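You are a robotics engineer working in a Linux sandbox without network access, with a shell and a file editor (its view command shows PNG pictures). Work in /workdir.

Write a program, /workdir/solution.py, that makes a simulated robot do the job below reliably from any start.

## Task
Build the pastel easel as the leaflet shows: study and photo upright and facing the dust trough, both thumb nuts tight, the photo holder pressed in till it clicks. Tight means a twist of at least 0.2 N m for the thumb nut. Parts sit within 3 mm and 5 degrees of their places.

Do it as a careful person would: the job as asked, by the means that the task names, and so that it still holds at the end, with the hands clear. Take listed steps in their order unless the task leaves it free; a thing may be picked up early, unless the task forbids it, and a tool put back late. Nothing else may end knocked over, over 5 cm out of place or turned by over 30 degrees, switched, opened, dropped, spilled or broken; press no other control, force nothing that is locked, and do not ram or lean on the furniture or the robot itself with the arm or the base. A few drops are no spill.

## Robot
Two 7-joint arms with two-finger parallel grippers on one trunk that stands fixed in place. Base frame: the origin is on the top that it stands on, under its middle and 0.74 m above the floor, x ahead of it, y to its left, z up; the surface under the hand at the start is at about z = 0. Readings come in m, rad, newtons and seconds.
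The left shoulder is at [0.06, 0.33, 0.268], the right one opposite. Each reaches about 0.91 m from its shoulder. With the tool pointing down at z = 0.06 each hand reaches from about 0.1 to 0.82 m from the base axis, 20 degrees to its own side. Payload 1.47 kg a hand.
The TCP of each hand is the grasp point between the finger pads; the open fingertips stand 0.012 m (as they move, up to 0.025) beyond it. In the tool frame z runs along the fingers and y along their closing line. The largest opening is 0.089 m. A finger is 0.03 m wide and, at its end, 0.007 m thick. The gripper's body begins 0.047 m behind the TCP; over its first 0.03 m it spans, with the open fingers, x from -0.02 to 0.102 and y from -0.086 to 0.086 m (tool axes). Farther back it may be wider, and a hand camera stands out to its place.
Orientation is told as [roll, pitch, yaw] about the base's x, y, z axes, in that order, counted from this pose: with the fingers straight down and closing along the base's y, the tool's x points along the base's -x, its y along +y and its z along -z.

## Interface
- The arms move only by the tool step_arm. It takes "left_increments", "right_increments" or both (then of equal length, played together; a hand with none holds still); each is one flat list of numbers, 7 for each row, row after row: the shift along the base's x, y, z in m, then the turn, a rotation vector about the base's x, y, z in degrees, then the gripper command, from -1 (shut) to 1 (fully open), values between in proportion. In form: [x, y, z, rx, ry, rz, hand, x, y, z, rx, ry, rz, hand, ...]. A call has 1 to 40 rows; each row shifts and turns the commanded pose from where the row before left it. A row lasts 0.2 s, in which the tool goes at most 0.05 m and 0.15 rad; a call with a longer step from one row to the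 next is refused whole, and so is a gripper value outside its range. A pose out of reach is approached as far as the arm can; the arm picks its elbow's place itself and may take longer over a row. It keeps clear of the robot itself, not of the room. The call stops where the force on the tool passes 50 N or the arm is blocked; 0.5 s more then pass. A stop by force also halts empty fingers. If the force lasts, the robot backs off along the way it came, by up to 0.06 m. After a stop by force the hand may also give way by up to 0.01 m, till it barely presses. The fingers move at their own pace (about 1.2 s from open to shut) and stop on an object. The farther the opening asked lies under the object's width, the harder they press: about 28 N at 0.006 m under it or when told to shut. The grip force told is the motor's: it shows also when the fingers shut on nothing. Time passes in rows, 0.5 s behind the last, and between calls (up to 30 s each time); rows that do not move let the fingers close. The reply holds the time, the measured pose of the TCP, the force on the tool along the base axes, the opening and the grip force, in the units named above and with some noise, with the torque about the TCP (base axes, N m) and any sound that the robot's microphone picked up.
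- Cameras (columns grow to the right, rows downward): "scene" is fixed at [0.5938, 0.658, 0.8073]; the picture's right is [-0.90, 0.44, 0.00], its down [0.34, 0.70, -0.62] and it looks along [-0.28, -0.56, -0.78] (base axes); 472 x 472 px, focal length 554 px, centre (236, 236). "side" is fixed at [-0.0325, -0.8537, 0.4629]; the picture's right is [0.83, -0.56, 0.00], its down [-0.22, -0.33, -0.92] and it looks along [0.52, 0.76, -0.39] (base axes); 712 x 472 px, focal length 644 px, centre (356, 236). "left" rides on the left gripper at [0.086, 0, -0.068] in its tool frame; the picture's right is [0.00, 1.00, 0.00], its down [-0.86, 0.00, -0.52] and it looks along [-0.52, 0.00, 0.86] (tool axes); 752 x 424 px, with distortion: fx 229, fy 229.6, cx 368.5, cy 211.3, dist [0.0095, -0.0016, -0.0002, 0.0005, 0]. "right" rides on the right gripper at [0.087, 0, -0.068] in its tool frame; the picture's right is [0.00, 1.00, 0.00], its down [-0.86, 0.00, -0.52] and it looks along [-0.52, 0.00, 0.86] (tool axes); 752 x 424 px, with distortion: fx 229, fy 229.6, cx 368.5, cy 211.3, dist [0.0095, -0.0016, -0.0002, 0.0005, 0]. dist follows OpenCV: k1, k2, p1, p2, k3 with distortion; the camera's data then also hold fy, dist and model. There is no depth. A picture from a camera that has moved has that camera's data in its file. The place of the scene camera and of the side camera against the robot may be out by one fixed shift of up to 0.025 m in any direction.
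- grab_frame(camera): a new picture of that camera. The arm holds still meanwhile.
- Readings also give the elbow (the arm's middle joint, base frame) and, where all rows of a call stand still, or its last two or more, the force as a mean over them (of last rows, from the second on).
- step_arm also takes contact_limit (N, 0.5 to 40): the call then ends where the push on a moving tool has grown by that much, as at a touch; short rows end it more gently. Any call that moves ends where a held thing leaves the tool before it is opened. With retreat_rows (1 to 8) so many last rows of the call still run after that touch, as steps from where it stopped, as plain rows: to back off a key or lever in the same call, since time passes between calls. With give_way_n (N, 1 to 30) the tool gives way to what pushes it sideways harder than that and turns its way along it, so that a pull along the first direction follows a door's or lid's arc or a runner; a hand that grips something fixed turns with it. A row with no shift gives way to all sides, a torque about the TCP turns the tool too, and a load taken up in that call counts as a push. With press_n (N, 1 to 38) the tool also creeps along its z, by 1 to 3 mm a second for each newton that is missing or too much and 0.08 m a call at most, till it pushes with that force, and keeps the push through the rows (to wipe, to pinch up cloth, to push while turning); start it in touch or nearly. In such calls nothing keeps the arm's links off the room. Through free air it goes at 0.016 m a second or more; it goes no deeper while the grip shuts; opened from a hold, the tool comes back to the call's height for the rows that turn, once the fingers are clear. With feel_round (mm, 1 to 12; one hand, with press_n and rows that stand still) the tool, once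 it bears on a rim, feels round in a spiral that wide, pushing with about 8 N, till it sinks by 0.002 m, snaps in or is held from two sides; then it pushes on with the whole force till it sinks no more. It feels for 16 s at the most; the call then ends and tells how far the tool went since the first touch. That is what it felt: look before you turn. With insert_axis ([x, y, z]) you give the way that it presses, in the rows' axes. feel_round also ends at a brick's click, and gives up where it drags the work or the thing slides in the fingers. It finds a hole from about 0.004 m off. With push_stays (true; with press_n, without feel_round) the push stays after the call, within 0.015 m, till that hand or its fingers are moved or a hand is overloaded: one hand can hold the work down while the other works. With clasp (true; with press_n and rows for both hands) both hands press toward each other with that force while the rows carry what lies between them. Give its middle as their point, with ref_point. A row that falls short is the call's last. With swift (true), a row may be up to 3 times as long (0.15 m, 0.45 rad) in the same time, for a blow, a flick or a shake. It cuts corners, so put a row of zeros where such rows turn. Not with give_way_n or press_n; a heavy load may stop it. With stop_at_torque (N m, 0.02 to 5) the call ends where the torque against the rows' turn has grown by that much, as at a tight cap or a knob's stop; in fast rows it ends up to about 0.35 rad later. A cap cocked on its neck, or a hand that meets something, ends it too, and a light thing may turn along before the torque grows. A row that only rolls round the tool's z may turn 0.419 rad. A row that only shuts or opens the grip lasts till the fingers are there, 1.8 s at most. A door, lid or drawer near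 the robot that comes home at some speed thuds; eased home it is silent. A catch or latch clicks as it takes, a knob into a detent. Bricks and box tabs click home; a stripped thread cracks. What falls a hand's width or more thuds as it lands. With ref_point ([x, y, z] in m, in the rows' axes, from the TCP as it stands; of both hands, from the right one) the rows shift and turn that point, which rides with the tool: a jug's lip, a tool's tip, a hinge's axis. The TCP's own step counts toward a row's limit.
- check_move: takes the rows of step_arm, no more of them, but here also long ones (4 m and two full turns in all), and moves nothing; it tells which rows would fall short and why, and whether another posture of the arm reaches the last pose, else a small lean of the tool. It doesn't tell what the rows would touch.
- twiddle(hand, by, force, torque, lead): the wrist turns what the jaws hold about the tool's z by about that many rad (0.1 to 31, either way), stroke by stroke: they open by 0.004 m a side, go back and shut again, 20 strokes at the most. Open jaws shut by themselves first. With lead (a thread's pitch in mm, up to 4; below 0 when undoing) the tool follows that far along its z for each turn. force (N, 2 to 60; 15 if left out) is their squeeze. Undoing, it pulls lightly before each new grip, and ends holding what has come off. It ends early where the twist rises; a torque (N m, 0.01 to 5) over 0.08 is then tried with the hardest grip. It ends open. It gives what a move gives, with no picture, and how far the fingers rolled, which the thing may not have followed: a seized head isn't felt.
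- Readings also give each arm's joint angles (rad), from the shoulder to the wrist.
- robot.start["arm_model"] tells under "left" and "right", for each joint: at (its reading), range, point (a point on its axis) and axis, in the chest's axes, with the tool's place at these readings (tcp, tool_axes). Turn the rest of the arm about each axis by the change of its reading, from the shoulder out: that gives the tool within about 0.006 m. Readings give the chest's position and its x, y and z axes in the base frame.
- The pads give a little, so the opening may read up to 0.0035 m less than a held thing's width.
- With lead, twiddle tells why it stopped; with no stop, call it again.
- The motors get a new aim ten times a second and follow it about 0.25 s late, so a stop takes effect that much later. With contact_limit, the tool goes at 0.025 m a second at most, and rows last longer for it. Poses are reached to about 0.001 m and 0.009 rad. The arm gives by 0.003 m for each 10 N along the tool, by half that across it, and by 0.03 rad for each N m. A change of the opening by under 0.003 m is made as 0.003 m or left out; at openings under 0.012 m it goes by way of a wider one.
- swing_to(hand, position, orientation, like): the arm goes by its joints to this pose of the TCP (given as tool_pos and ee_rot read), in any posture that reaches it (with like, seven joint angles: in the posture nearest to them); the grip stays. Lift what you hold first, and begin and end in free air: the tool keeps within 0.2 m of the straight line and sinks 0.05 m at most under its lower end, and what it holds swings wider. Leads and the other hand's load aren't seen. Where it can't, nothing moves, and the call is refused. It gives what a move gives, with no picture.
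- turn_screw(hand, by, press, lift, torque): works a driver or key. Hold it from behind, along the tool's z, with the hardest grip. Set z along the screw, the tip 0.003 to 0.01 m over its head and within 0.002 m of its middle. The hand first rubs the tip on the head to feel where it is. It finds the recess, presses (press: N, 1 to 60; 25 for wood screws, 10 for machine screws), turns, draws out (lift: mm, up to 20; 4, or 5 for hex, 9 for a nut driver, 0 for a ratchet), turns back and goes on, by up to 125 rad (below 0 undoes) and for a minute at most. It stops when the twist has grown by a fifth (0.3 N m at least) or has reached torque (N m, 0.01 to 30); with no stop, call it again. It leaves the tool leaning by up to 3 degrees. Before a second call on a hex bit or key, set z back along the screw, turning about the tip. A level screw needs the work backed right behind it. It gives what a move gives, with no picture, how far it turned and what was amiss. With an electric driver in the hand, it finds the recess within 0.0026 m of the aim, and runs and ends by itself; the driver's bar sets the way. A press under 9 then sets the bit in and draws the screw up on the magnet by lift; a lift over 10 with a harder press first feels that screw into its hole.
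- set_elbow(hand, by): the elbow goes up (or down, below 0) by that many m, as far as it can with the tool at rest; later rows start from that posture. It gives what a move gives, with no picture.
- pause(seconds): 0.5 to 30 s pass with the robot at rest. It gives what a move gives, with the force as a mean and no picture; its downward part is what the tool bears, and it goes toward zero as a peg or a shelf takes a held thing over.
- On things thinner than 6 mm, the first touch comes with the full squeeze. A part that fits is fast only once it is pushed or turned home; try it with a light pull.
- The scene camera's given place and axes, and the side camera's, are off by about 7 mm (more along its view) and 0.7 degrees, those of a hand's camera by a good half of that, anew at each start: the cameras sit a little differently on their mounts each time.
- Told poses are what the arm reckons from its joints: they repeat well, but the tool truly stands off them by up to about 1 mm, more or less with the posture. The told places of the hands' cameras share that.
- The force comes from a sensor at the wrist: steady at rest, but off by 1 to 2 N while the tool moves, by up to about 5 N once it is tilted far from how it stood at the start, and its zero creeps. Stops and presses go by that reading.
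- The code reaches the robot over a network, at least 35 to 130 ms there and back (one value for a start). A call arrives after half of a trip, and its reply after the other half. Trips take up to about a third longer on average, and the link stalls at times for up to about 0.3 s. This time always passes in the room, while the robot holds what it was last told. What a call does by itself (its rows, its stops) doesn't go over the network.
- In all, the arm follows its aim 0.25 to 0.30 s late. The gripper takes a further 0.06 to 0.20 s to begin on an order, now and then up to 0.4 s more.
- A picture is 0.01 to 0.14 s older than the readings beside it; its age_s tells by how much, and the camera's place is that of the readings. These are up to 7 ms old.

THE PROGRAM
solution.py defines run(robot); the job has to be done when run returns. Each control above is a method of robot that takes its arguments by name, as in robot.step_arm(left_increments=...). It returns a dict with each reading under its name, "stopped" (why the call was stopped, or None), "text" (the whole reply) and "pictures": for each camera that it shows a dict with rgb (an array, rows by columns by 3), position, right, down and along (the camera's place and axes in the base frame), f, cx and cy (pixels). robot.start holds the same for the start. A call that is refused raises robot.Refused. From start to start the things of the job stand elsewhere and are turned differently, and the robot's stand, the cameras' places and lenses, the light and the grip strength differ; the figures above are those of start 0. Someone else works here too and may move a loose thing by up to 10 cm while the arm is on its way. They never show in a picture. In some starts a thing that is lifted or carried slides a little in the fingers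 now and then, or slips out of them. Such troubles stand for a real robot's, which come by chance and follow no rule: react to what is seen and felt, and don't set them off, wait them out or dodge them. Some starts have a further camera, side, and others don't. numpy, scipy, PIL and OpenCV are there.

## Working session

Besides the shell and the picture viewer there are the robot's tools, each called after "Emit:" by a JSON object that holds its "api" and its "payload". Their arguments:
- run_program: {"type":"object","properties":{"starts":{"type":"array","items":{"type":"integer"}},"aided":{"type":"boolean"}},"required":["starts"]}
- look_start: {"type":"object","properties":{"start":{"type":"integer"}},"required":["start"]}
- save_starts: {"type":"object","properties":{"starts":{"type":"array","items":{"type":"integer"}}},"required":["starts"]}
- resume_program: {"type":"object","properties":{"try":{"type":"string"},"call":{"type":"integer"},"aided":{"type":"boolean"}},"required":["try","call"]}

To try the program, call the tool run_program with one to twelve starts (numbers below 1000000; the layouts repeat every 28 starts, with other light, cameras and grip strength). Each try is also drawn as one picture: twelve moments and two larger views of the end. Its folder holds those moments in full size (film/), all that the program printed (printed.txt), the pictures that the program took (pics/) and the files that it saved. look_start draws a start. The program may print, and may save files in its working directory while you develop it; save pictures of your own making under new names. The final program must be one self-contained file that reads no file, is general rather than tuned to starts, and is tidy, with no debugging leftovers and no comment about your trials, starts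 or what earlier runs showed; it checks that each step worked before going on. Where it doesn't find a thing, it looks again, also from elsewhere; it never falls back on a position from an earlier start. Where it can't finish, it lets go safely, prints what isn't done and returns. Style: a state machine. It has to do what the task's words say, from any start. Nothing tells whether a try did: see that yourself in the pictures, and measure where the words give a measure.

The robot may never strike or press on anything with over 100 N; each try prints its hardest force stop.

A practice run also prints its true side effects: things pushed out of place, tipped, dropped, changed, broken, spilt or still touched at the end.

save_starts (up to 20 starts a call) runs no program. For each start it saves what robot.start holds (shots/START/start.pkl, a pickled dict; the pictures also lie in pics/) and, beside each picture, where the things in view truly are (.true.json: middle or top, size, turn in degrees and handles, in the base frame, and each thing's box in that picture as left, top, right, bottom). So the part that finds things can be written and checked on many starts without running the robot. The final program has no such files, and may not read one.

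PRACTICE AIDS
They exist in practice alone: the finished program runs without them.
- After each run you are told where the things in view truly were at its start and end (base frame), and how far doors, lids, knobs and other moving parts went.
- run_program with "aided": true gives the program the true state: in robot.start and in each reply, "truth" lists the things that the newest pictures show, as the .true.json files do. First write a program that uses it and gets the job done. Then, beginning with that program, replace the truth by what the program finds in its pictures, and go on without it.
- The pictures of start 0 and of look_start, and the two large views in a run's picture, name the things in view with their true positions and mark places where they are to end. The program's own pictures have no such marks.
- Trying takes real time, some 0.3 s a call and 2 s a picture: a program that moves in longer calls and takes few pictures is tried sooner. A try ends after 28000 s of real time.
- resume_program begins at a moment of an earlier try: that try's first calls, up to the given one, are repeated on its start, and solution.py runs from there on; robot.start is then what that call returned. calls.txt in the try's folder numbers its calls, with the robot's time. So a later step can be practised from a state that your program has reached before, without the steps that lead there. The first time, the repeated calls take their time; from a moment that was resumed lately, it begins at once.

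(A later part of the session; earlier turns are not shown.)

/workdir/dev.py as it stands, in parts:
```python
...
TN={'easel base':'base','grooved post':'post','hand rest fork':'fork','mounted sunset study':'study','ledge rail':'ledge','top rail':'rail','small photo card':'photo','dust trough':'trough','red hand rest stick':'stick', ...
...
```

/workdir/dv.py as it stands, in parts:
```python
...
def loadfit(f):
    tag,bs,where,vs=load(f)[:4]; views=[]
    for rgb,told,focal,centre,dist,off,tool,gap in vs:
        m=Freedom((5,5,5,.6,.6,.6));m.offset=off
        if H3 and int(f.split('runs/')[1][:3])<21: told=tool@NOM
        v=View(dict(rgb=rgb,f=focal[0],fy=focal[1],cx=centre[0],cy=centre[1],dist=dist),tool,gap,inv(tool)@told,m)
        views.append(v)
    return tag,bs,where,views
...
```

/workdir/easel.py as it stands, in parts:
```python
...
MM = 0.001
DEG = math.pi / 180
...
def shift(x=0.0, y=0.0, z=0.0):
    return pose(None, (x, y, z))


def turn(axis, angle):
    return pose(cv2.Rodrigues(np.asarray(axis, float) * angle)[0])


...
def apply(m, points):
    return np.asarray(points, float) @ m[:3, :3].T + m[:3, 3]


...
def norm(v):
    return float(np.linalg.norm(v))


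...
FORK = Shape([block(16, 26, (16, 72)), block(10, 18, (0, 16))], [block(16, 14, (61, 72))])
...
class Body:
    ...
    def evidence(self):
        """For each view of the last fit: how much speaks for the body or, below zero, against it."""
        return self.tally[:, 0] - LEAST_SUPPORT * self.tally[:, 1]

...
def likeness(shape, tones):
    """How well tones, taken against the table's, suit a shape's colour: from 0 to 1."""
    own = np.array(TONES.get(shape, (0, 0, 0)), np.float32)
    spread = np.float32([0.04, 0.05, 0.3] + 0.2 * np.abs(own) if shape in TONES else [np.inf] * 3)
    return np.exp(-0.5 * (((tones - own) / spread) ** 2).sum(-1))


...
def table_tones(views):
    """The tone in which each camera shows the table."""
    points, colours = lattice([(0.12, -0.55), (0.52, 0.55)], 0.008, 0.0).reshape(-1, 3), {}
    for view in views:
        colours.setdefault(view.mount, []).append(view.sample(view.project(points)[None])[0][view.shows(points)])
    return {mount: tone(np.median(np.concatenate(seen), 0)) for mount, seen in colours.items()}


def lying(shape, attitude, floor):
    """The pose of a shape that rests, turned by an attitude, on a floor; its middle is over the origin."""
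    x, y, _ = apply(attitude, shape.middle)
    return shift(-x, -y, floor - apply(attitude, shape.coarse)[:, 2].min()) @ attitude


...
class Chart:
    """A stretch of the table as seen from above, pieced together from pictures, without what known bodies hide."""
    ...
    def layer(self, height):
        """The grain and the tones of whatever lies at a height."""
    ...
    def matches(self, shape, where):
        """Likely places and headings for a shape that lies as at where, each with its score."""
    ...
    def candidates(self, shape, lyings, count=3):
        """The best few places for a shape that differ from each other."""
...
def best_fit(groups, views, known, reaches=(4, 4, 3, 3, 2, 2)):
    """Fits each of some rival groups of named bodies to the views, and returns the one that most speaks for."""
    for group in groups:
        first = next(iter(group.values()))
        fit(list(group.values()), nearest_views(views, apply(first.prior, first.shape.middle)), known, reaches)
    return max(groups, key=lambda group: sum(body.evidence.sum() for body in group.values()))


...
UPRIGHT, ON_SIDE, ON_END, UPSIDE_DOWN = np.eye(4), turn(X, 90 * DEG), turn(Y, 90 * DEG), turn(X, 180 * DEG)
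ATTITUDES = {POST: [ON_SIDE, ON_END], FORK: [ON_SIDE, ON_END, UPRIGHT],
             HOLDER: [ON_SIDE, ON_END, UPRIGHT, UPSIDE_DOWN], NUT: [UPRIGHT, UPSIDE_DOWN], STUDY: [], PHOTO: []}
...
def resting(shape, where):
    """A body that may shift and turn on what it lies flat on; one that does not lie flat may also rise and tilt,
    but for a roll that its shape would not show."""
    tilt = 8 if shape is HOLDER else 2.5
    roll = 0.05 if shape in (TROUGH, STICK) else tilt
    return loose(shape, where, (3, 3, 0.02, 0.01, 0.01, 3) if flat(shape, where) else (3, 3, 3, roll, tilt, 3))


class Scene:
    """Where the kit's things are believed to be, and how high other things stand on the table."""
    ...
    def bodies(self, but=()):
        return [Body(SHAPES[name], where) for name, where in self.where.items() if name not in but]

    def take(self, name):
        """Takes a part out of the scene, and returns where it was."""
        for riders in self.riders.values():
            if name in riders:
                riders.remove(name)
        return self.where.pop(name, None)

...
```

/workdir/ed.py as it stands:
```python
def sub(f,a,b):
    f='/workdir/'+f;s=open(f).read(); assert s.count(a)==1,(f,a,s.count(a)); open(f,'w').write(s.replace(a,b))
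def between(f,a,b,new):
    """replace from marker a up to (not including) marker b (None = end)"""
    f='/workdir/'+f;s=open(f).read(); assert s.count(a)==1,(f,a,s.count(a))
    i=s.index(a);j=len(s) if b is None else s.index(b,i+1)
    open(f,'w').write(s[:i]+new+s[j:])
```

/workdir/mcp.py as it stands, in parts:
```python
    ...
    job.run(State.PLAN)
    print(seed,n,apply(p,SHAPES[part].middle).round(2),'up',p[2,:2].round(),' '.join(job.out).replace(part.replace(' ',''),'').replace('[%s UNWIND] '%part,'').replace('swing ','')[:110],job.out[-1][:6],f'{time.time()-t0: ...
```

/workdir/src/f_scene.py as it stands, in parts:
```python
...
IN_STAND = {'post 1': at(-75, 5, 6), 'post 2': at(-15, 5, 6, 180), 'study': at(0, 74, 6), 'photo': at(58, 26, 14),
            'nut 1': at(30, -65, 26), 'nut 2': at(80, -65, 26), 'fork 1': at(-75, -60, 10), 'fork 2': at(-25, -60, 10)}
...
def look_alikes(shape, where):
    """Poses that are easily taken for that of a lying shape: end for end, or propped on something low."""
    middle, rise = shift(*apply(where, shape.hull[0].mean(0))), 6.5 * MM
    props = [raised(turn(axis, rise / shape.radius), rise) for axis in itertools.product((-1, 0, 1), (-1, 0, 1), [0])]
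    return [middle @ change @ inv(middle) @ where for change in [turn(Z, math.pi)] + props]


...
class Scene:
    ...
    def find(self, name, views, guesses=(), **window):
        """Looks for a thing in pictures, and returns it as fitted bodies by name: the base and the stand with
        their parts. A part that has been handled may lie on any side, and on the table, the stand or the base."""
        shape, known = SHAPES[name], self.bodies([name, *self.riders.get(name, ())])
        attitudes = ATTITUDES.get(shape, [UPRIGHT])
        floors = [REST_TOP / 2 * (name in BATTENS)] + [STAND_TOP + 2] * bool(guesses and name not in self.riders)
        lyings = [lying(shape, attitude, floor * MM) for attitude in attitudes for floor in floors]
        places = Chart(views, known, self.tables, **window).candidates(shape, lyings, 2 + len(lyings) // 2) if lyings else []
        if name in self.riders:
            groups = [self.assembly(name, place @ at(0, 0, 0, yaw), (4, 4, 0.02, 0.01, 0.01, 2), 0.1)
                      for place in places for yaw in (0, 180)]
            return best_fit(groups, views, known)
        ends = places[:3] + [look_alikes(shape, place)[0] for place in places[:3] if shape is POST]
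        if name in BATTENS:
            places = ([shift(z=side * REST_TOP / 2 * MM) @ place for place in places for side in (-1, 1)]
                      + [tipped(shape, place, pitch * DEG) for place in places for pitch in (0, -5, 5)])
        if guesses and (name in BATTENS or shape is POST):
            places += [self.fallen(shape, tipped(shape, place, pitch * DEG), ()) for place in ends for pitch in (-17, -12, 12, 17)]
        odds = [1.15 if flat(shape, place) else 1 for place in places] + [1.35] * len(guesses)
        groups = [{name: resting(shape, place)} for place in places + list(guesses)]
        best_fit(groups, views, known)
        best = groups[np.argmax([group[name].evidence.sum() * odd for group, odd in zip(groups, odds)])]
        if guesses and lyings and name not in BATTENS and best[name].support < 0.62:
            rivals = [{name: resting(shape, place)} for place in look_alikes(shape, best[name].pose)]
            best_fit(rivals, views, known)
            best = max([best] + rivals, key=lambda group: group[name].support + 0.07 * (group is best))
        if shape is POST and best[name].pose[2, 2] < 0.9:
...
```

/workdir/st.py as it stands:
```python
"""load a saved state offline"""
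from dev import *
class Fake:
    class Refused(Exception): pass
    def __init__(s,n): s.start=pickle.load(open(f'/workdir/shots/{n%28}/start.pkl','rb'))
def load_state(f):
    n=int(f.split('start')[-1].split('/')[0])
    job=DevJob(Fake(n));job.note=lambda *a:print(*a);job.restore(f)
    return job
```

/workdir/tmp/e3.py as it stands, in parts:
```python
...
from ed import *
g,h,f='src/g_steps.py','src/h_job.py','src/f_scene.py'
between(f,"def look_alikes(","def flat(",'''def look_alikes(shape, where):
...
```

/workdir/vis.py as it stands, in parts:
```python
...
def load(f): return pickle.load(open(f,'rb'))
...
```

```bash
cd /workdir; for s in 111 120 121 122 123 124 125 127; do echo "--- $s"; grep -E 'DROP|SETBACK|plan |found (post|fork)|SLID|BANNED|HEARD' runs/032_start$s/log.txt | cut -c1-170; done
```

```text
--- 111
[127] plan post 1 0.22 left 0 1
[199] plan post 2 0.2 left 3 0
--- 120
[122] plan post 1 0.2 left 0 1
[164] DROP at [0.453 0.162 0.253]
[164]    HEARD ['heard: thud']
[166] SETBACK AIM the post 1 has left the fingers
[185]   found post 1 fit 13 sup 0.84 seen True [452.3 163.2   0. ] [ -0.11  -0.17 177.58] err [1.1 0.3 0. ] yaw -0.4 tilt 0.2/0
[185] plan post 1 1.09 left 3 0
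[201]   found post 1 fit 14 sup 0.81 seen True [452.7 163.1   0. ] [ -0.11  -0.17 177.35] err [ 0.1 -0.9  0. ] yaw -0.7 tilt 0.2/0
[249] SETBACK INSERT the post 1 does not go in
--- 121
[122] plan post 1 0.2 left 3 1
[173] DROP at [ 0.238 -0.035  0.23 ]
[176] SETBACK AIM the post 1 has left the fingers
[198]   found post 1 fit 13 sup 0.76 seen True [238.3 -34.   30.9] [ -0.09  -0.04 -32.1 ] err [-1.1  0.1  0.9] yaw -1.1 tilt 0.1/0
[204] plan post 1 0.2 right 0 1
[238]   found post 1 fit 14 sup 0.81 seen True [238.6 -32.5  30.7] [  0.03   0.08 -31.55] err [ 0.5 -0.2  0.7] yaw -0.6 tilt 0.1/0
--- 122
[125] plan fork 1 3.58 left 16 1
[173] DROP at [0.3   0.167 0.188]
[173]    HEARD ['heard: thud']
[176] SETBACK AIM the fork 1 has left the fingers
[196]   found fork 1 fit 13 sup 0.74 seen True [232.1 175.8   8. ] [155.29  90.   -66.07] err [ 0.6 -0.  -0. ] yaw -25.1 tilt 90.0/90
[204] plan fork 1 1.3 left 80 0
[230]   found fork 1 fit 14 sup 0.77 seen True [232.3 175.5   8. ] [-155.8    90.    -17.15] err [-0.3  0.  -0. ] yaw 23.8 tilt 90.0/90
[261] plan fork 1 4.15 left 4 7
[280]   found fork 1 fit 16 sup 0.55 seen True [460.1 132.2   8. ] [-151.23   90.     77.7 ] err [-67.6 -10.8  -0. ] yaw 27.7 tilt 90.0/90
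[280] SETBACK APPROACH the fork 1 is not where it was
[302]   found fork 1 fit 18 sup 0.75 seen True [496.5 189.4   8. ] [ 59.48  90.   -71.15] err [-1.  -0.1 -0. ] yaw 58.9 tilt 90.0/90
[310] plan fork 1 3.77 left 4 3
[328]   found fork 1 fit 19 sup 0.81 seen True [496.  189.7   8. ] [ 48.    90.   -82.16] err [-0.8 -0.4 -0. ] yaw 47.8 tilt 90.0/90
[350] plan fork 1 0.18 right 6 2
[372]   found fork 1 fit 21 sup 0.80 seen True [ 453.6 -114.7    0. ] [  0.     0.   -90.22] err [0.3 0.4 0. ] yaw -0.2 tilt 0.0/0
--- 123
[125] plan post 1 0.16 left 0 1
[189] plan post 2 0.2 left 3 0
[209] DROP at [0.234 0.029 0.23 ]
[213] SETBACK AIM the post 2 has left the fingers
[233]   found post 2 fit 19 sup 0.82 seen True [234.3  27.   30.7] [ 0.01 -0.02 34.56] err [ 0.1 -0.3  0.7] yaw 0.6 tilt 0.0/0
[233] plan post 2 0.06 left 3 0
[258]   found post 2 fit 20 sup 0.84 seen True [234.5  27.2  30.9] [-0.02 -0.1  34.27] err [ 0.4 -0.1  0.9] yaw 0.3 tilt 0.1/0
--- 124
[123] plan post 1 0.26 left 0 1
[193] plan post 2 0.39 left 3 0
[219] DROP at [0.46  0.127 0.327]
[219]    HEARD ['heard: thud']
[222] SETBACK AIM the post 2 has left the fingers
[239]   found post 2 fit 19 sup 0.73 seen True [459.6 126.9   0. ] [  0.     0.11 -48.04] err [0.7 0.3 0. ] yaw -0.0 tilt 0.1/0
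[239] plan post 2 0.53 left 3 0
[261]   found post 2 fit 20 sup 0.81 seen True [459.4 127.2   0. ] [  0.     0.11 -47.67] err [-1.1  0.4  0. ] yaw 0.3 tilt 0.1/0
--- 125
[148] plan post 1 0.17 left 0 0
[197] plan post 2 0.24 left 0 1
[219] DROP at [0.277 0.055 0.23 ]
[222] SETBACK AIM the post 2 has left the fingers
[238]   found post 2 fit 19 sup 0.80 seen True [277.   53.5  31.3] [ 0.   -0.1  48.84] err [0.3 0.2 1.3] yaw -0.2 tilt 0.1/0
[238] plan post 2 0.16 left 0 1
[263]   found post 2 fit 20 sup 0.78 seen True [276.9  53.7  31.3] [ 0.17 -0.04 48.57] err [-0.4 -0.3  1.3] yaw -0.4 tilt 0.2/0
--- 127
[122] plan post 1 0.16 left 0 0
[190] plan post 2 0.2 left 0 1
[213] DROP at [ 0.39  -0.111  0.231]
[216] SETBACK AIM the post 2 has left the fingers
[233]   found post 2 fit 19 sup 0.82 seen True [ 389.7 -110.    11.6] [ 0.01 -0.02 90.69] err [-0.2  0.3  1.6] yaw -0.3 tilt 0.0/0
[239] plan post 2 0.16 right 0 1
[265]   found post 2 fit 20 sup 0.84 seen True [ 390.2 -109.5   11.2] [-0.12 -0.07 91.48] err [-0.4 -0.   1.2] yaw 0.5 tilt 0.1/0
```

```bash
cd /workdir && for s in 126 128; do echo "--- $s"; grep -E 'DROP|SETBACK|plan |found (post|fork)|SLID|BANNED|HEARD' runs/032_start$s/log.txt | cut -c1-170 | head -16; done; cat showfit.py
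```

```text
--- 126
[122] plan post 1 0.16 left 0 0
[163] DROP at [0.425 0.304 0.403]
[163]    HEARD ['heard: thud']
[165] SETBACK AIM the post 1 has left the fingers
[186]   found post 1 fit 13 sup 0.23 seen False [390.  -88.1  17.7] [ 1.13 -2.74 93.27] err [-366.4  192.4   33.5] yaw -18.7 tilt 3.0/61
[261]   found post 1 fit 15 sup 0.46 seen False [ 233.5 -261.7   47.1] [-174.97   76.64  164.83] err [616.  -80.  -57.5] yaw 52.8 tilt 103.3/61
[261] SETBACK SEARCH the post 1 is not to be seen
[390]   found post 1 fit 17 sup 0.44 seen False [ 223.4 -248.2   34.5] [-68.15  84.38 -92.06] err [ 406.5 -462.2  -43.9] yaw -24.1 tilt 87.9/61
[390] SETBACK SEARCH the post 1 is not to be seen
[517]   found post 1 fit 19 sup 0.42 seen False [ 283.7 -279.4   52. ] [-179.15   74.03  160.47] err [ 582.8 -249.6  -57. ] yaw 48.5 tilt 106.0/61
[517] SETBACK SEARCH the post 1 is not to be seen
[644]   found post 1 fit 21 sup 0.45 seen False [ 395.1 -322.2    8.8] [  29.57   77.53 -169.91] err [ 610.1 -100.   -54.8] yaw 78.1 tilt 79.2/61
[644] SETBACK SEARCH the post 1 is not to be seen
[772]   found post 1 fit 23 sup 0.40 seen False [ 435.5 -334.5   38.3] [  84.32   84.08 -115.04] err [ 437.1 -448.   -42.7] yaw -47.0 tilt 89.4/61
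[772] SETBACK SEARCH the post 1 is not to be seen
[899]   found post 1 fit 25 sup 0.45 seen False [ 431.9 -334.5   40. ] [  84.49   88.5  -114.94] err [ 563.  -274.3  -41.7] yaw -46.9 tilt 89.9/61
--- 128
[123] plan fork 1 3.57 left 16 1
[173] DROP at [0.267 0.06  0.148]
[176] SETBACK AIM the fork 1 has left the fingers
[198]   found fork 1 fit 13 sup 0.34 seen False [332.8 -84.8  43.8] [ 92.79   0.76 -91.31] err [-142.9 -145.5    4. ] yaw -27.3 tilt 92.8/90
[270]   found fork 1 fit 15 sup 0.44 seen False [ 346.3 -651.9   37.7] [89.55  0.15 -0.02] err [795.2 122.9   0. ] yaw 64.0 tilt 89.5/90
[270] SETBACK SEARCH the fork 1 is not to be seen
[395]   found fork 1 fit 17 sup 0.34 seen False [ 312.4 -102.9   36.6] [86.83  0.53 92.26] err [237.9 -42.    0.6] yaw -23.7 tilt 86.8/90
[395] SETBACK SEARCH the fork 1 is not to be seen
[519]   found fork 1 fit 19 sup 0.46 seen True [ 329.7 -648.3   13. ] [90.   -0.    2.41] err [ 779.7 -174.1  -25. ] yaw 66.4 tilt 90.0/90
[535] plan fork 1 14.9 right 1 0
[554]   found fork 1 fit 20 sup 0.44 seen False [ 332.8 -609.    13. ] [90.   -0.   -2.66] err [-756.1  -76.9  -25. ] yaw 61.3 tilt 90.0/90
[554] SETBACK APPROACH the fork 1 is not where it was
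[571]   found fork 1 fit 22 sup 0.00 seen False [235.7 454.8   9.9] [  0.44   0.41 -91.79] err [ -8.3 -48.9  -0.1] yaw -0.8 tilt 0.6/0
[648]   found fork 1 fit 24 sup 0.49 seen True [ 346.1 -650.7   37.5] [86.92  0.88  2.85] err [795.  117.4   1.5] yaw 66.9 tilt 86.9/90
[663] plan fork 1 9.23 right 40 3
[699]   found fork 1 fit 25 sup 0.42 seen False [ 346.  -648.7   32.7] [87.62  2.72  2.29] err [797.9  76.4  -3.8] yaw 66.3 tilt 87.6/90
import sys
from dv import *
ims=[]
for a in sys.argv[1:]:
    r,s,n=a.split(':')
    tag,bs,where,views=loadfit(f'runs/{r}_start{s}/fits/{int(n):03d}.pkl')
    for v in views:
        bodies=[Body(SHAPES[t],b[1],held=b[2]) for t,b in zip(tag,bs)]
        ims.append(draw(v,bodies,s=3 if len(bs)==1 else 1,crop=40 if len(bs)==1 else None))
sheet(ims,min(len(ims),2))
```

```bash
cd /workdir && cat dv.py | head -50; python - <<'E'
from dv import *
ims=[]
for s in (128,126):
    tag,bs,where,views=loadfit(f'runs/032_start{s}/fits/013.pkl')
    ims+= [[v.rgb.astype(np.uint8) for v in views][:3]]
cv2.imwrite('tmp/a.png',np.hstack([np.vstack(i) for i in ims])[...,::-1])
E
```

```text
from easel import *
from vis import load,gam,up,sheet,rect
from devlib import rpy2R
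NOM=shift(0.0867,0,-0.068)@turn(Y,-31.13*DEG)@turn(Z,90*DEG)
H3=True
def mkview(f,mounts,hand=None):
    d=load(f);pic=d['pic'];rd=d['read']
    if 'left_tool_pos' not in rd:
        v=View(pic,mounts[hand]);v.tool=v.told@inv(NOM);v.fingers=finger_shape(89);return v
    hand=hand or d['hand'] or min(('left','right'),key=lambda h:norm(np.array(rd[h+'_tool_pos'])-pic['position']))
    return View(pic,mounts[hand],pose(rpy2R(rd[hand+'_ee_rot']),rd[hand+'_tool_pos']),rd[hand+'_finger_gap'])
def draw(view,bodies,others=(),s=2,crop=None,g=0.7):
    im=gam(up(view.rgb[:,:,::-1].astype(np.uint8),s),g)
    alluv=[]
    for b in bodies:
        p,n,dk=visible_edges(b,view,list(bodies)+list(others))
        if len(p)<3: continue
        uv=view.project(apply(b.world(view),p));alluv.append(uv)
        m,c=find_edges(view,uv,n,dk,2)
        for (u,v),mm,cc in zip(uv,m,c):
            col=(0,255,0) if abs(mm)<0.6 and cc>0.4 else (0,255,255) if cc>0.4 and abs(mm)<1.2 else (0,0,255)
            cv2.circle(im,(int(round(((u+.5)*s-.5)*16)),int(round(((v+.5)*s-.5)*16))),16,col,-1,cv2.LINE_AA,4)
    if crop and alluv:
        a=np.concatenate(alluv);lo=np.maximum((a.min(0)-crop)*s,0).astype(int);hi=((a.max(0)+crop)*s).astype(int)
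        im=im[lo[1]:hi[1],lo[0]:hi[0]]
    return im[::-1,::-1]
def fmt(T): return f"{np.round(T[:3,3]*1000,1)} {np.round(Rotation.from_matrix(T[:3,:3]).as_euler('xyz',degrees=True),2)}"
def fo(o): return np.round(o/([MM]*3+[DEG]*3),2)
def tune(make,params,body,views,others=(),rounds=3):
    """least squares on shape params"""
    params=dict(params)
    for it in range(rounds):
        body.shape=make(**params); 
        if body.spread is not None: fit([body],views,others,reaches=(3,2,2))
        A=[];b=[];W=[]
        for v in views:
            where=body.world(v);eye=apply(inv(where),v.camera[:3,3])
            p,n,dk=visible_edges(body,v,others)
            if len(p)<3: continue
            o0=body.shape.outline(eye)[:,0]
            idx=np.array([np.abs(o0-x).sum(1).argmin() for x in p])
            uv=v.project(apply(where,p));m,c=find_edges(v,uv,n,dk,3 if it==0 else 2)
            cols=[]
            for k in params:
                for e in (1e-3,-1e-3):
                    o1=make(**{**params,k:params[k]+e}).outline(eye)[:,0] if (k,e,id(v)) else None
                    if len(o1)==len(o0): break
                cols.append(((v.project(apply(where,o1[idx]))-uv)*n).sum(1)/e if len(o1)==len(o0) else np.zeros(len(p)))
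            A.append(np.array(cols).T);b.append(m);W.append(c/(1+(m/0.8)**2))
        A=np.concatenate(A);b=np.concatenate(b);W=np.concatenate(W)
```

View /workdir/tmp/a.png

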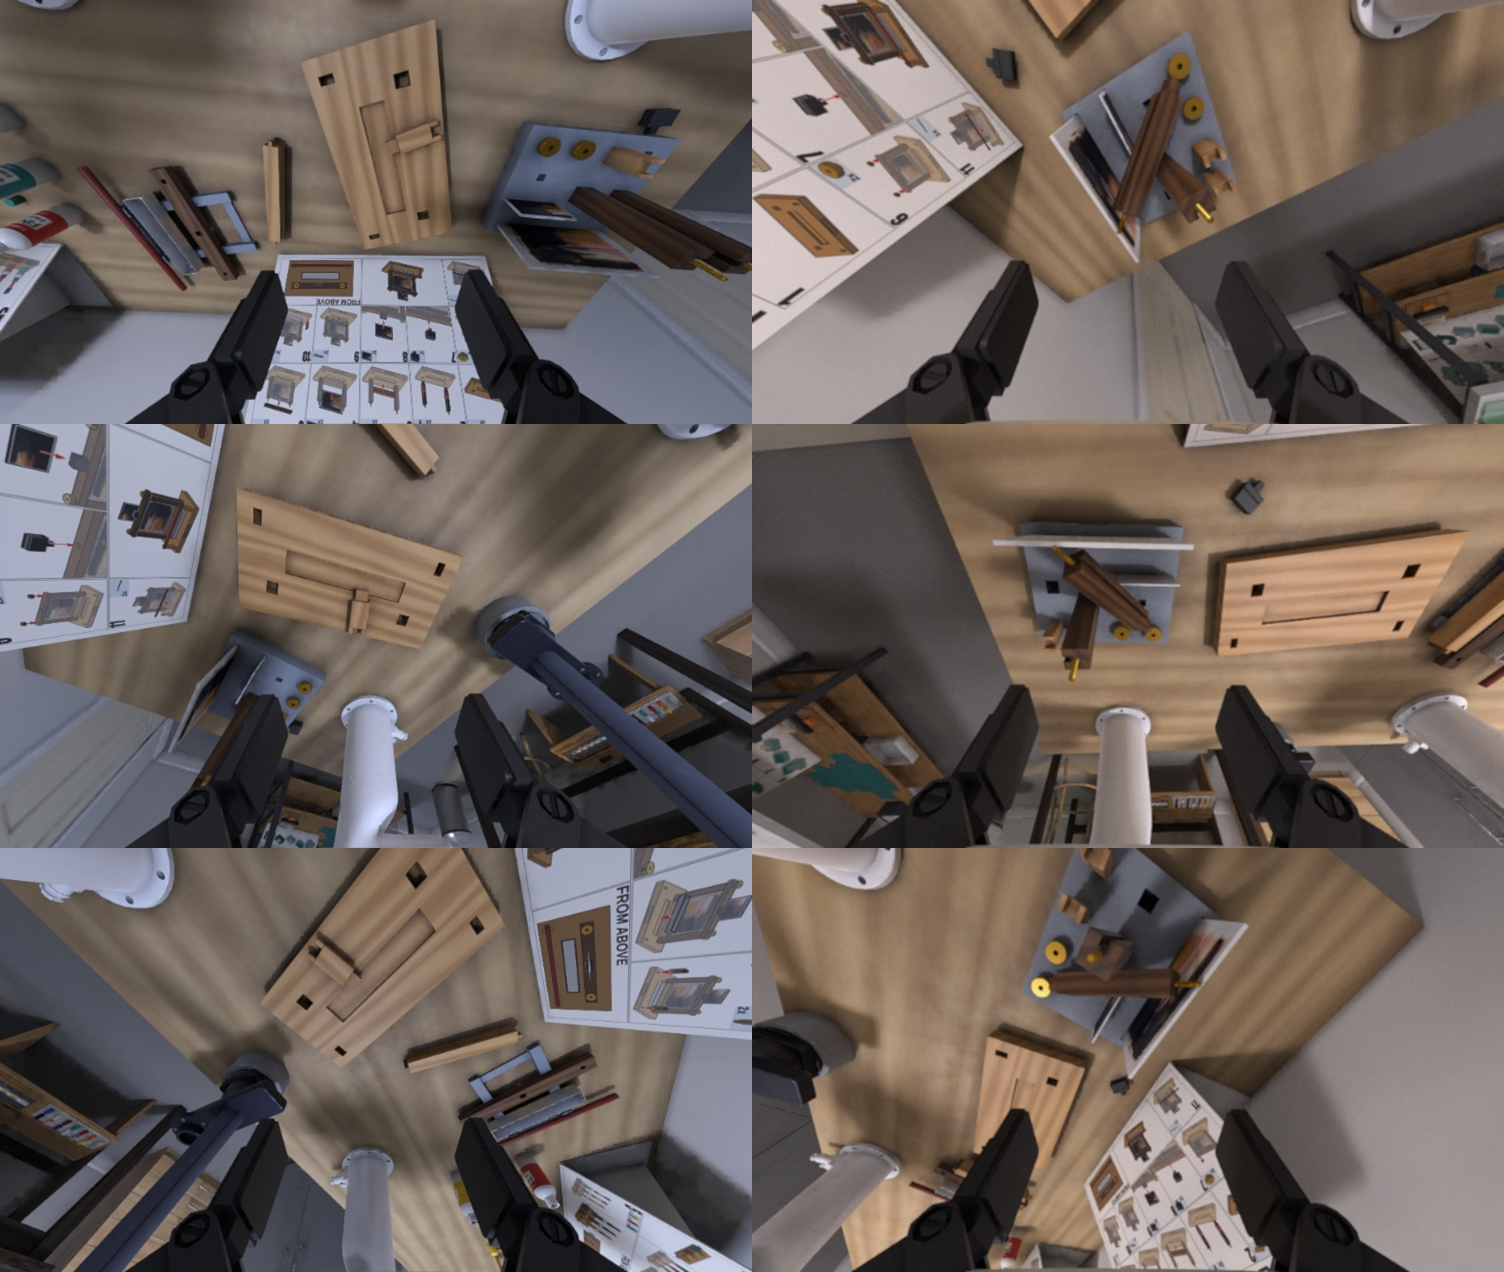

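```bash
cd /workdir && sed -n 50,80p dv.py; cat t_post2.py | head -40; cat > t_f128.py <<'E'
from dry import *
import importlib,easel
E
grep -n "def loadfit" -A14 *.py | head -24
```

```text
        A=np.concatenate(A);b=np.concatenate(b);W=np.concatenate(W)
        H=A.T@(A*W[:,None])+np.eye(len(params))*0.1
        d=np.linalg.solve(H,A.T@(W*b))
        for k,x in zip(params,d): params[k]+=x
    body.shape=make(**params)
    return {k:round(float(x),2) for k,x in params.items()}
def loadfit(f):
    tag,bs,where,vs=load(f)[:4]; views=[]
    for rgb,told,focal,centre,dist,off,tool,gap in vs:
        m=Freedom((5,5,5,.6,.6,.6));m.offset=off
        if H3 and int(f.split('runs/')[1][:3])<21: told=tool@NOM
        v=View(dict(rgb=rgb,f=focal[0],fy=focal[1],cx=centre[0],cy=centre[1],dist=dist),tool,gap,inv(tool)@told,m)
        views.append(v)
    return tag,bs,where,views
def zoom(view,point,half,s=6,g=0.6):
    u,v=view.project(np.array(point)).round().astype(int)
    im=cv2.copyMakeBorder(view.rgb[:,:,::-1].astype(np.uint8),300,300,300,300,cv2.BORDER_CONSTANT)
    return gam(up(im[v+300-half:v+300+half,u+300-half:u+300+half],s),g)[::-1,::-1]
from dv import *
import sys,time,pickle,glob
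from dev import *
for a in sys.argv[1:]:
    r,s,n=a.split(':');d=f'runs/{r}_start{s}'
    tag,bs,where,views=loadfit(f'{d}/fits/{int(n):03d}.pkl');name=tag[0]
    class R: arms=[]
    sc=Scene(R);sc.where.update(where);sc.take(name);sc.tables={v.mount:table_tones(views)[v.mount] for v in views}
    p=apply(bs[0][1],POST.middle);known=sc.bodies()
    lyings=[lying(POST,at_,f*MM) for at_ in ATTITUDES[POST] for f in (0,28)]
    print(a)
    for c in Chart(views,known,sc.tables,corners=p[:2]+[[-0.2],[0.2]],pitch=2*MM).candidates(POST,lyings,4):
      for c in (c,look_alikes(POST,c)[0]):
        f=sc.fallen(POST,c);b=best_fit([{name:resting(POST,f)}],views,known)[name]
        print('  ',np.round(apply(c,POST.middle)/MM),c[:3,2],'->',np.round(apply(f,POST.middle)/MM)[2],f[2,2].round(2),'->',np.round(apply(b.pose,POST.middle)/MM),b.pose[:3,2],round(b.support,2))
dv.py:56:def loadfit(f):
dv.py-57-    tag,bs,where,vs=load(f)[:4]; views=[]
dv.py-58-    for rgb,told,focal,centre,dist,off,tool,gap in vs:
dv.py-59-        m=Freedom((5,5,5,.6,.6,.6));m.offset=off
dv.py-60-        if H3 and int(f.split('runs/')[1][:3])<21: told=tool@NOM
dv.py-61-        v=View(dict(rgb=rgb,f=focal[0],fy=focal[1],cx=centre[0],cy=centre[1],dist=dist),tool,gap,inv(tool)@told,m)
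dv.py-62-        views.append(v)
dv.py-63-    return tag,bs,where,views
dv.py-64-def zoom(view,point,half,s=6,g=0.6):
dv.py-65-    u,v=view.project(np.array(point)).round().astype(int)
dv.py-66-    im=cv2.copyMakeBorder(view.rgb[:,:,::-1].astype(np.uint8),300,300,300,300,cv2.BORDER_CONSTANT)
dv.py-67-    return gam(up(im[v+300-half:v+300+half,u+300-half:u+300+half],s),g)[::-1,::-1]
```

```bash
cd /workdir && cat > t_f128.py <<'E'
from dv import *
import sys,time,pickle,glob
from dev import *
d='runs/032_start128';name='fork 1'
for n in (13,15,17):
    tag,bs,where,views=loadfit(f'{d}/fits/{n:03d}.pkl')
    class R: arms=[]
    sc=Scene(R);sc.where.update(where);sc.take(name);t=table_tones(views);sc.tables=t;known=sc.bodies()
    c=np.array([0.228,0.108,0.038]);res=[]
    for yaw in range(0,360,10):
        for att in (ON_SIDE,ON_END):
            b=best_fit([{name:resting(FORK,shift(c[0],c[1])@turn(Z,yaw*DEG)@lying(FORK,att,0.030))}],views,known)[name];res.append((b.evidence.sum(),b.support,yaw,b))
    res.sort(key=lambda r:-r[0]);print(n,[(round(r[0],1),round(r[1],2),r[2]) for r in res[:3]],apply(res[0][3].pose,FORK.middle))
    win=dict(corners=np.array([0.267,0.06])+[[-0.2],[0.2]],pitch=2*MM) if n==13 else {}
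    ch=Chart(views,known,sc.tables,**win)
    lyings=[lying(FORK,a,f*MM) for a in ATTITUDES[FORK] for f in (0,28)]
    m=sorted((m for w in lyings for m in ch.matches(FORK,w)),key=lambda m:-m[0])
    print('  top',[(round(float(s),3),np.round(apply(p,FORK.middle)/MM).astype(int).tolist()) for s,p in m[:6]])
    print('  true',[(k,round(float(s),3)) for k,(s,p) in enumerate(m) if norm(apply(p,FORK.middle)-c)<0.012][:4])
    L=ch.layer(0.044);i,j=((c[:2]-ch.corners[0])/ch.pitch).astype(int);print('  tone',L[i,j,2:],likeness(FORK,L[i,j,2:]))
    if n==13: cv2.imwrite('tmp/a.png',cv2.resize(np.hstack([np.linalg.norm(L[...,:2],axis=-1),likeness(FORK,L[...,2:])])*255,None,fx=3,fy=3))
E
python t_f128.py
```

```text
13 [(np.float64(125.1), np.float64(0.79), 120), (np.float64(124.8), np.float64(0.79), 110), (np.float64(34.4), np.float64(0.49), 300)] [0.228 0.108 0.037]
  top [(0.353, [296, 89, 41]), (0.33, [296, 89, 41]), (0.32, [228, 109, 36]), (0.315, [296, 85, 41]), (0.309, [296, 93, 41]), (0.297, [272, 81, 41])]
  true [(2, 0.32), (9, 0.283), (33, 0.229), (35, 0.226)]
  tone [ 0.081 -0.114  0.229] 0.95180935
15 [(np.float64(210.7), np.float64(0.72), 120), (np.float64(206.6), np.float64(0.71), 110), (np.float64(69.8), np.float64(0.5), 100)] [0.227 0.108 0.037]
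  top [(0.375, [349, -686, 41]), (0.346, [349, -686, 41]), (0.327, [309, 89, 41]), (0.316, [309, 89, 41]), (0.302, [309, 91, 41]), (0.301, [349, -659, 41])]
  true [(37, 0.229), (38, 0.225), (39, 0.225), (44, 0.214)]
  tone [ 0.07  -0.099  0.283] 0.9070173
17 [(np.float64(185.3), np.float64(0.72), 120), (np.float64(167.7), np.float64(0.71), 110), (np.float64(60.5), np.float64(0.49), 100)] [0.227 0.108 0.037]
  top [(0.277, [349, -96, 41]), (0.273, [384, -101, 41]), (0.272, [331, -686, 13]), (0.271, [374, -101, 41]), (0.269, [349, -99, 41]), (0.265, [331, -686, 13])]
  true [(54, 0.181), (55, 0.181), (58, 0.179), (70, 0.162)]
  tone [ 0.091 -0.125  0.268] 0.8631876[ WARN:0@3.795] global loadsave.cpp:1063 imwrite_ Unsupported depth image for selected encoder is fallbacked to CV_8U.
```

```bash
cd /workdir && awk -F'[][]' '$2>=228 && $2<=415 || /^ /' runs/032_start122/log.txt | sed -n '/^\[230\]/,$p' | cut -c1-175 | head -64; sed -n '/^\[201\]/,$p' runs/032_start120/log.txt | cut -c1-150 | head -60
```

```text
[230]   found fork 1 fit 14 sup 0.77 seen True [232.3 175.5   8. ] [-155.8    90.    -17.15] err [-0.3  0.  -0. ] yaw 23.8 tilt 90.0/90
[230]   fit 14 
       fork 1  sup 0.77 n 213 [0.78 0.76] off [ 0.3  0.  -0.   0.  -0.   0. ] err [-0.3  0.  -0. ] yaw 23.8 tilt 90.0/90
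[230]   fit 15 
       fork 1  sup 0.77 n 212 [0.77 0.78] off [ 0. -0. -0.  0. -0. -0.] err [-0.3  0.  -0. ] yaw 28.1 tilt 90.0/90
[230] == GRASP fork 1 call 117
[238] shut 0.0718 [ 0.7 -0.3  2.4] 27.4
[240] == SET_DOWN fork 1 call 123
[248]    touch [ 0.5  0.6 -1.1] [-0.1 -0.2 -0.2] [-0.1  0.5 -0.1] [-0.01 -0.04  0.01] 0.0718
[251] == PLAN fork 1 call 128
[252] UNWIND [ 2.73  -0.239 -2.192  2.337 -0.302  0.691  0.042]
[261]    unwound [ 0.002 -0.44  -0.002  1.82   0.     1.761 -0.005]
[261] plan fork 1 4.15 left 4 7
[261] == APPROACH fork 1 call 132
[280]   found fork 1 fit 16 sup 0.55 seen True [460.1 132.2   8. ] [-151.23   90.     77.7 ] err [-67.6 -10.8  -0. ] yaw 27.7 tilt 90.0/90
[280]   fit 16 
       fork 1  sup 0.55 n 183 [0.12 0.82] off [ 1.4 -0.5 -0.   0.  -0.   0.3] err [-67.6 -10.8  -0. ] yaw 27.7 tilt 90.0/90
[280]   fit 17 
       fork 1  sup 0.56 n 183 [0.81 0.14] off [ 0.  -0.5 -0.  -0.  -0.  -0.1] err [-67.3 -11.2  -0. ] yaw 9.5 tilt 90.0/90
[280] SETBACK APPROACH the fork 1 is not where it was
[280] == RECOVER fork 1 call 138
[286] == SEARCH fork 1 call 141
[302]   found fork 1 fit 18 sup 0.75 seen True [496.5 189.4   8. ] [ 59.48  90.   -71.15] err [-1.  -0.1 -0. ] yaw 58.9 tilt 90.0/90
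[302]   fit 18 
       fork 1  sup 0.75 n 283 [0.78 0.7  0.8 ] off [-0.7  0.8 -0.   0.  -0.   0.3] err [-1.  -0.1 -0. ] yaw 58.9 tilt 90.0/90
[302] == PLAN fork 1 call 150
[302] UNWIND [ 0.276 -0.136  0.246  2.007  0.035  1.269  2.066]
[310]    unwound [ 0.002 -0.438 -0.003  1.819  0.002  1.765  0.002]
[310] plan fork 1 3.77 left 4 3
[310] == APPROACH fork 1 call 153
[328]   found fork 1 fit 19 sup 0.81 seen True [496.  189.7   8. ] [ 48.    90.   -82.16] err [-0.8 -0.4 -0. ] yaw 47.8 tilt 90.0/90
[328]   fit 19 
       fork 1  sup 0.81 n 183 [0.88 0.76] off [-0.2 -0.2 -0.  -0.  -0.   0.5] err [-0.8 -0.4 -0. ] yaw 47.8 tilt 90.0/90
[328]   fit 20 
       fork 1  sup 0.80 n 183 [0.76 0.88] off [-0. -0. -0. -0. -0.  0.] err [-0.8 -0.4 -0. ] yaw 41.6 tilt 90.0/90
[328] == GRASP fork 1 call 159
[336] shut 0.0258 [ 0.6  0.6 -0.2] 28.3
[338] == SET_DOWN fork 1 call 165
[347]    touch [0.2 0.2 1. ] [-0.2  0.1 -0.1] [ 0.   0.  -0.2] [-0.08  0.01  0.01] 0.0258
[349] == PLAN fork 1 call 170
[350] plan fork 1 0.18 right 6 2
[350] == APPROACH fork 1 call 171
[372]   found fork 1 fit 21 sup 0.80 seen True [ 453.6 -114.7    0. ] [  0.     0.   -90.22] err [0.3 0.4 0. ] yaw -0.2 tilt 0.0/0
[372]   fit 21 
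       fork 1  sup 0.80 n 154 [0.78 0.83] off [-0.3 -1.4  0.   0.   0.  -0.2] err [0.3 0.4 0. ] yaw -0.2 tilt 0.0/0
[372]   fit 22 
       fork 1  sup 0.80 n 154 [0.83 0.78] off [-0. -0.  0.  0.  0. -0.] err [0.3 0.4 0. ] yaw -0.2 tilt 0.0/0
[372] == GRASP fork 1 call 180
[380] shut 0.0258 [0.4 0.5 0.4] 28.4
[382] == AIM fork 1 call 186
[386]    slide [-0.8  0.   0. ] gain 0.00 of 0.57 
[386]   fit 23 
      *fork 1  sup 0.68 n  70  off [-0.9  0.  -0.1 -0.1 -0.1  0. ] err [-1.1 -0.3 -0.1] yaw 0.2 tilt 0.1/0
[386]   fit 24 
       base    sup 0.89 n 137  off [-0.2  1.4  0.4  0.1  0.  -0.3] err [-0.6 -0.8  0.4] yaw -0.1 tilt 0.1/0
[389]    slide [-0.8  0.   0. ] gain 0.00 of 0.53 
[389]   fit 25 
      *fork 1  sup 0.63 n  70  off [-0.9 -0.1  0.   0.  -0.2 -0. ] err [-1.6  0.1 -0. ] yaw -0.3 tilt 0.3/1
[389]   fit 26 
       base    sup 0.89 n 122  off [ 0.3  0.  -0.4  0.   0.  -0.1] err [-0.8 -0.9  0.1] yaw -0.2 tilt 0.1/0
[389] == INSERT fork 1 call 192
[391]    aim 0.0 0.0 [-0.3  0.6 19. ] [ 0.2 -0.2 -0.1] [0.2 0.5 0.2] [-0.08  0.04  0.  ] 0.0258
[394]    free [0.4 0.3 8.2] [ 0.2 -0.4 -0.1] [ 2.6 -1.4  1.4] [-0.15 -0.06  0.02] 0.0258
[396]    touch [0.5 0.2 5.7] [ 0.2 -0.3  0. ] [ 1.1  0.  -0.3] [-0.11  0.02  0.  ] 0.0258
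[201]   found post 1 fit 14 sup 0.81 seen True [452.7 163.1   0. ] [ -0.11  -0.17 177.35] err [ 0.1 -0.9  0. ] yaw -0.7 tilt 0.2/0
[201]   fit 14 
       post 1  sup 0.81 n 383 [0.78 0.8  0.86] off [-0.4  0.1  0.   0.   0.  -0.2] err [ 0.1 -0.9  0. ] yaw -0.7 tilt 0.2/0
[201]   fit 15 
       post 1  sup 0.81 n 383 [0.86 0.8  0.78] off [-0.  0.  0.  0.  0.  0.] err [ 0.1 -0.9  0. ] yaw -0.6 tilt 0.2/0
[201] == GRASP post 1 call 117
[210] shut 0.0281 [ 0.  -0.3 -0.1] 27.4
[212] == AIM post 1 call 123
[219]    slide [-0.8 -0.8  0. ] gain 0.00 of 0.64 
[219]   fit 16 
      *post 1  sup 0.83 n  99  off [-0.7  0.1 -0.5  0.2 -0.1 -0. ] err [-1.   0.2  0.5] yaw 0.1 tilt 0.2/0
[219]   fit 17 
       base    sup 0.91 n 114  off [-0.6 -0.6 -0.4  0.   0.   0. ] err [-0.9 -0.2 -0.4] yaw -0.7 tilt 0.0/0
[222]    slide [-0.8 -0.8  0. ] gain 0.00 of 0.66 
[222]   fit 18 
      *post 1  sup 0.72 n  99  off [-0.4  0.1 -0.4  0.2  0.2 -0. ] err [-0.4  0.8 -0.2] yaw 0.1 tilt 0.3/0
[222]   fit 19 
       base    sup 0.89 n 114  off [-0.   0.1 -0.3 -0.   0.  -0. ] err [-1.  -0.2 -0.7] yaw -0.7 tilt 0.0/0
[222] == INSERT post 1 call 129
[224]    aim 0.0 0.0 [ 1.1  0.5 22.7] [ 0.2 -0.3 -0.2] [-0.2 -0.1 -0.6] [ 0.02 -0.03  0.01] 0.0281
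[226]    touch [ 1.  -0.1 18.4] [ 0.1 -0.3 -0.2] [-0.2 -0.4 -0.9] [0.   0.03 0.01] 0.0281
[228]    aim -2.1 1.2 [-2.5  1.1 22.9] [-0.1  0.1 -0.2] [-0.1 -0.3 -0.8] [ 0.05 -0.03  0.01] 0.0281
[230]    touch [-2.3  1.1 20.8] [-0.1  0.1 -0.2] [ 0.  -0.4  0.2] [ 0.05 -0.02  0.01] 0.0281
[232]    aim -2.1 -1.2 [-1.6 -1.1 23.1] [-0.1  0.1 -0.2] [-0.1 -0.1 -0.8] [ 0.02 -0.02  0.01] 0.0281
[233]    touch [-1.9 -1.1 20.8] [-0.1  0.1 -0.2] [-0.1 -0.1  0.4] [ 0.01 -0.02  0.01] 0.0281
[235]    aim -0.0 2.4 [-0.4  2.7 23. ] [-0.1  0.1 -0.2] [-0.3 -0.1 -0.9] [ 0.01 -0.05  0.  ] 0.0281
[237]    touch [-0.4  2.6 20.9] [-0.1  0.1 -0.2] [-0.2 -0.1  0.6] [ 0.01 -0.02  0.  ] 0.0281
[239]    aim -0.0 -2.4 [ 0.5 -2.4 23.6] [-0.1  0.1 -0.2] [-0.2 -0.2 -0.7] [ 0.04 -0.03  0.  ] 0.0281
[240]    touch [-0.2 -2.6 20.7] [-0.1  0.1 -0.2] [-0.2  0.   0.2] [-0.02 -0.01 -0.01] 0.0281
[242]    aim 2.1 1.2 [ 1.2  0.9 23.3] [-0.1  0.1 -0.2] [-0.2 -0.2 -0.8] [ 0.03 -0.04  0.  ] 0.0281
[244]    touch [ 1.5  0.4 19.1] [-0.2  0.2 -0.2] [-0.9 -0.5  0. ] [-0.03  0.05  0.01] 0.0281
[246]    aim 2.1 -1.2 [ 2.6 -0.5 23.2] [ 0.1 -0.2 -0.2] [-0.2 -0.3 -0.8] [ 0.05 -0.04 -0.01] 0.0281
[248]    touch [ 2.8 -1.2 20.8] [ 0.1 -0.2 -0.2] [-0.2 -0.4  0.3] [ 0.06 -0.01  0.01] 0.0281
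[249] SETBACK INSERT the post 1 does not go in
[249] == RECOVER post 1 call 150
[252] == GAUGE post 1 call 151
[260]    touch [ 0.2 -6.9 20.4] [ 0.1 -0.2 -0.2] [-0.2  0.1  0.3] [ 0.02 -0.03 -0.01] 0.0281
[262]    gauged 0.1 [ 0.  -0.8  0. ]
[262] == AIM post 1 call 156
[265]    slide [-0.8  0.   0. ] gain 0.00 of 0.67 
[265]   fit 20 
      *post 1  sup 0.81 n  99  off [-0.4  0.1 -0.2  0.2  0.   0. ] err [-0.4  0.4  1. ] yaw -0.4 tilt 0.2/1
[265]   fit 21 
       base    sup 0.91 n 113  off [-0.   0.2  0.1  0.   0.   0. ] err [-1.   0.  -0.6] yaw -0.7 tilt 0.1/0
[268]    slide [-0.8  0.   0. ] gain 0.00 of 0.67 
[268]   fit 22 
      *post 1  sup 0.82 n  99  off [-0.5  0.1 -0.2  0.2 -0.2  0. ] err [-0.9  0.1  1.1] yaw -0.4 tilt 0.3/1
[268]   fit 23 
       base    sup 0.90 n 115  off [ 0.  -0.2  0.   0.   0.  -0. ] err [-1.  -0.2 -0.6] yaw -0.7 tilt 0.1/0
[268] == INSERT post 1 call 162
[270]    aim 0.0 0.0 [-0.7  0.9 23.4] [0.1 0.2 0.3] [-0.3 -0.2 -0.6] [ 0.04 -0.05  0.01] 0.0281
[273]    free [-0.2  0.3 13.4] [0.1 0.2 0.3] [-0.1 -0.2 -0.8] [ 0.01 -0.03  0.  ] 0.0281
[274]    free [-0.3  0.1  7.9] [0.1 0.2 0.3] [ 0.  -0.3 -0.9] [ 0.02 -0.02  0.  ] 0.0281
[275]     push [ 0.03  0.   -0.  ]
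[278]    touch [-0.1 -0.   1.3] [0.1 0.2 0. ] [-0.3  0.1  0.3] [ 0.01 -0.02 -0.01] 0.0281
[278] == RELEASE post 1 call 168
[281] == CHECK post 1 call 170
[284]   fit 24 
       base    sup 0.94 n 215  off [ 0.3  1.1  0.3 -0.   0.  -0.1] err [-1.1 -0.  -0.3] yaw -0.8 tilt 0.1/0 
       post 1  sup 0.80 n 174  off [ 0.   0.2  0.  -0.2 -0.4 -2. ] err [-1.8  1.  -0.2] yaw -1.8 tilt 0.4/0
```

```bash
cd /workdir && python - <<'E'
from ed import *
sub('src/f_scene.py',"""        places = Chart(views, known, self.tables, **window).candidates(shape, lyings, 2 + len(lyings) // 2) if lyings else []
""","""        count = 2 + (2 * len(lyings) if guesses and shape is FORK else len(lyings) // 2)
        places = Chart(views, known, self.tables, **window).candidates(shape, lyings, count) if lyings else []
""")
sub('src/f_scene.py',"""        odds = [1.15 if flat""","""        if shape is FORK:
            places += [look_alikes(shape, place)[0] for place in places]
        odds = [1.15 if flat""")
E
python build.py; cat > t_f2.py <<'E'
from dv import *
import sys,time,pickle,glob,re
from dev import *
for a in sys.argv[1:]:
    r,s,n=a.split(':');d=f'runs/{r}_start{s}';f=f'{d}/fits/{int(n):03d}.pkl'
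    tag,bs,where,views=loadfit(f);name=tag[0];truth=pickle.load(open(f,'rb'))[4]
    class R: arms=[]
    sc=Scene(R);sc.where.update(where);sc.take(name);sc.tables=table_tones(views)
    c=np.mean([v.tool[:2,3] for v in views],0);win=dict(corners=c+[[-0.2],[0.2]],pitch=2*MM) if len(views)<6 else {}
    t0=time.time();b=sc.find(name,views,[sc.where['stand']@IN_STAND.get(name,np.eye(4))],**win)[name];m=apply(b.pose,b.shape.middle)
    e=min([norm(m-t['centre']) for t in truth if TN.get(t['name'])==name.split()[0]],default=9)
    print(a,name,len(views),'sup',round(b.support,2),b.seen,'err',round(e*1000,1),np.round(m/MM),f'{time.time()-t0:.0f}s',flush=True)
E
grep -H 'found fork' runs/028_start6[5-8]/log.txt | cut -c1-130 | head -20; python t_f2.py 032:128:13 032:128:15 032:122:13 032:122:18
```

```text
runs/028_start65/log.txt:[190]   found fork 1 fit 13 sup 0.86 seen True [408.8 213.2  38.8] [91.12 -3.51 -4.69] err [ 0.4  0.  -0.
runs/028_start65/log.txt:[217]   found fork 1 fit 14 sup 0.84 seen True [409.3 212.9  39.1] [91.12 -5.66 -4.53] err [-0.1 -0.6 -0.
runs/028_start65/log.txt:[242]   found fork 1 fit 15 sup 0.85 seen True [408.9 213.2  38. ] [90.89 -5.42 -4.26] err [ 0.3 -0.3 -1.
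runs/028_start65/log.txt:[267]   found fork 1 fit 16 sup 0.86 seen True [409.3 213.2  38.6] [91.08 -6.8  -4.36] err [ 0.2 -0.7 -1.
runs/028_start65/log.txt:[293]   found fork 1 fit 17 sup 0.84 seen True [409.3 212.9  38.7] [91.57 -7.56 -4.54] err [-0.  -0.6 -1.
runs/028_start65/log.txt:[318]   found fork 1 fit 18 sup 0.82 seen True [409.3 213.2  38.9] [90.78 -7.69 -4.16] err [ 0.2 -0.8 -0.
runs/028_start65/log.txt:[343]   found fork 1 fit 19 sup 0.83 seen True [409.4 213.   39.3] [91.33 -7.74 -4.54] err [ 0.  -0.7 -0.
runs/028_start65/log.txt:[369]   found fork 1 fit 20 sup 0.81 seen True [409.1 213.   37.6] [90.68 -6.89 -4.06] err [ 0.  -0.6 -1.
runs/028_start66/log.txt:[277]   found fork 1 fit 15 sup 0.17 seen False [286.7 407.2   9.4] [   1.98    0.31 -101.94] err [48.3 1
runs/028_start66/log.txt:[349]   found fork 1 fit 17 sup 0.72 seen True [252.3 159.1   8. ] [ 115.2    90.   -109.29] err [-0.3 -0
runs/028_start66/log.txt:[384]   found fork 1 fit 18 sup 0.79 seen True [251.9 159.    8. ] [131.33  90.   -93.46] err [-0.7 -0.2 
runs/028_start66/log.txt:[414]   found fork 1 fit 20 sup 0.81 seen True [460.1 130.4   8. ] [-135.6    90.     89.74] err [-0.3  0
runs/028_start67/log.txt:[209]   found fork 1 fit 14 sup 0.70 seen True [ 352.8 -106.6   13.2] [ 0.28  0.05 -3.49] err [ 0.1  0.2 
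runs/028_start67/log.txt:[231]   found fork 1 fit 15 sup 0.76 seen True [ 354.  -107.1   13.3] [ 0.13 -0.19 -2.94] err [-0.9  0.1 
runs/028_start68/log.txt:[265]   found fork 1 fit 15 sup 0.81 seen True [348.8 298.2  34.3] [159.51  89.06 -50.61] err [ 0.4  0.2 
runs/028_start68/log.txt:[283]   found fork 1 fit 16 sup 0.85 seen True [349.2 297.9  33.3] [-112.7    89.18   36.99] err [-0.1 -0
runs/028_start68/log.txt:[314]   found fork 1 fit 18 sup 0.80 seen True [330.6  -5.7  36.7] [-169.72   89.61 -110.06] err [-0.2 -0
032:128:13 fork 1 3 sup 0.79 True err 1.1 [228. 108.  37.] 2s
032:128:15 fork 1 18 sup 0.51 True err 759.9 [ 348. -642.   39.] 11s
032:122:13 fork 1 3 sup 0.74 True err 0.6 [205. 200.   8.] 2s
032:122:18 fork 1 3 sup 0.76 True err 1.0 [473. 162.   8.] 2s
```

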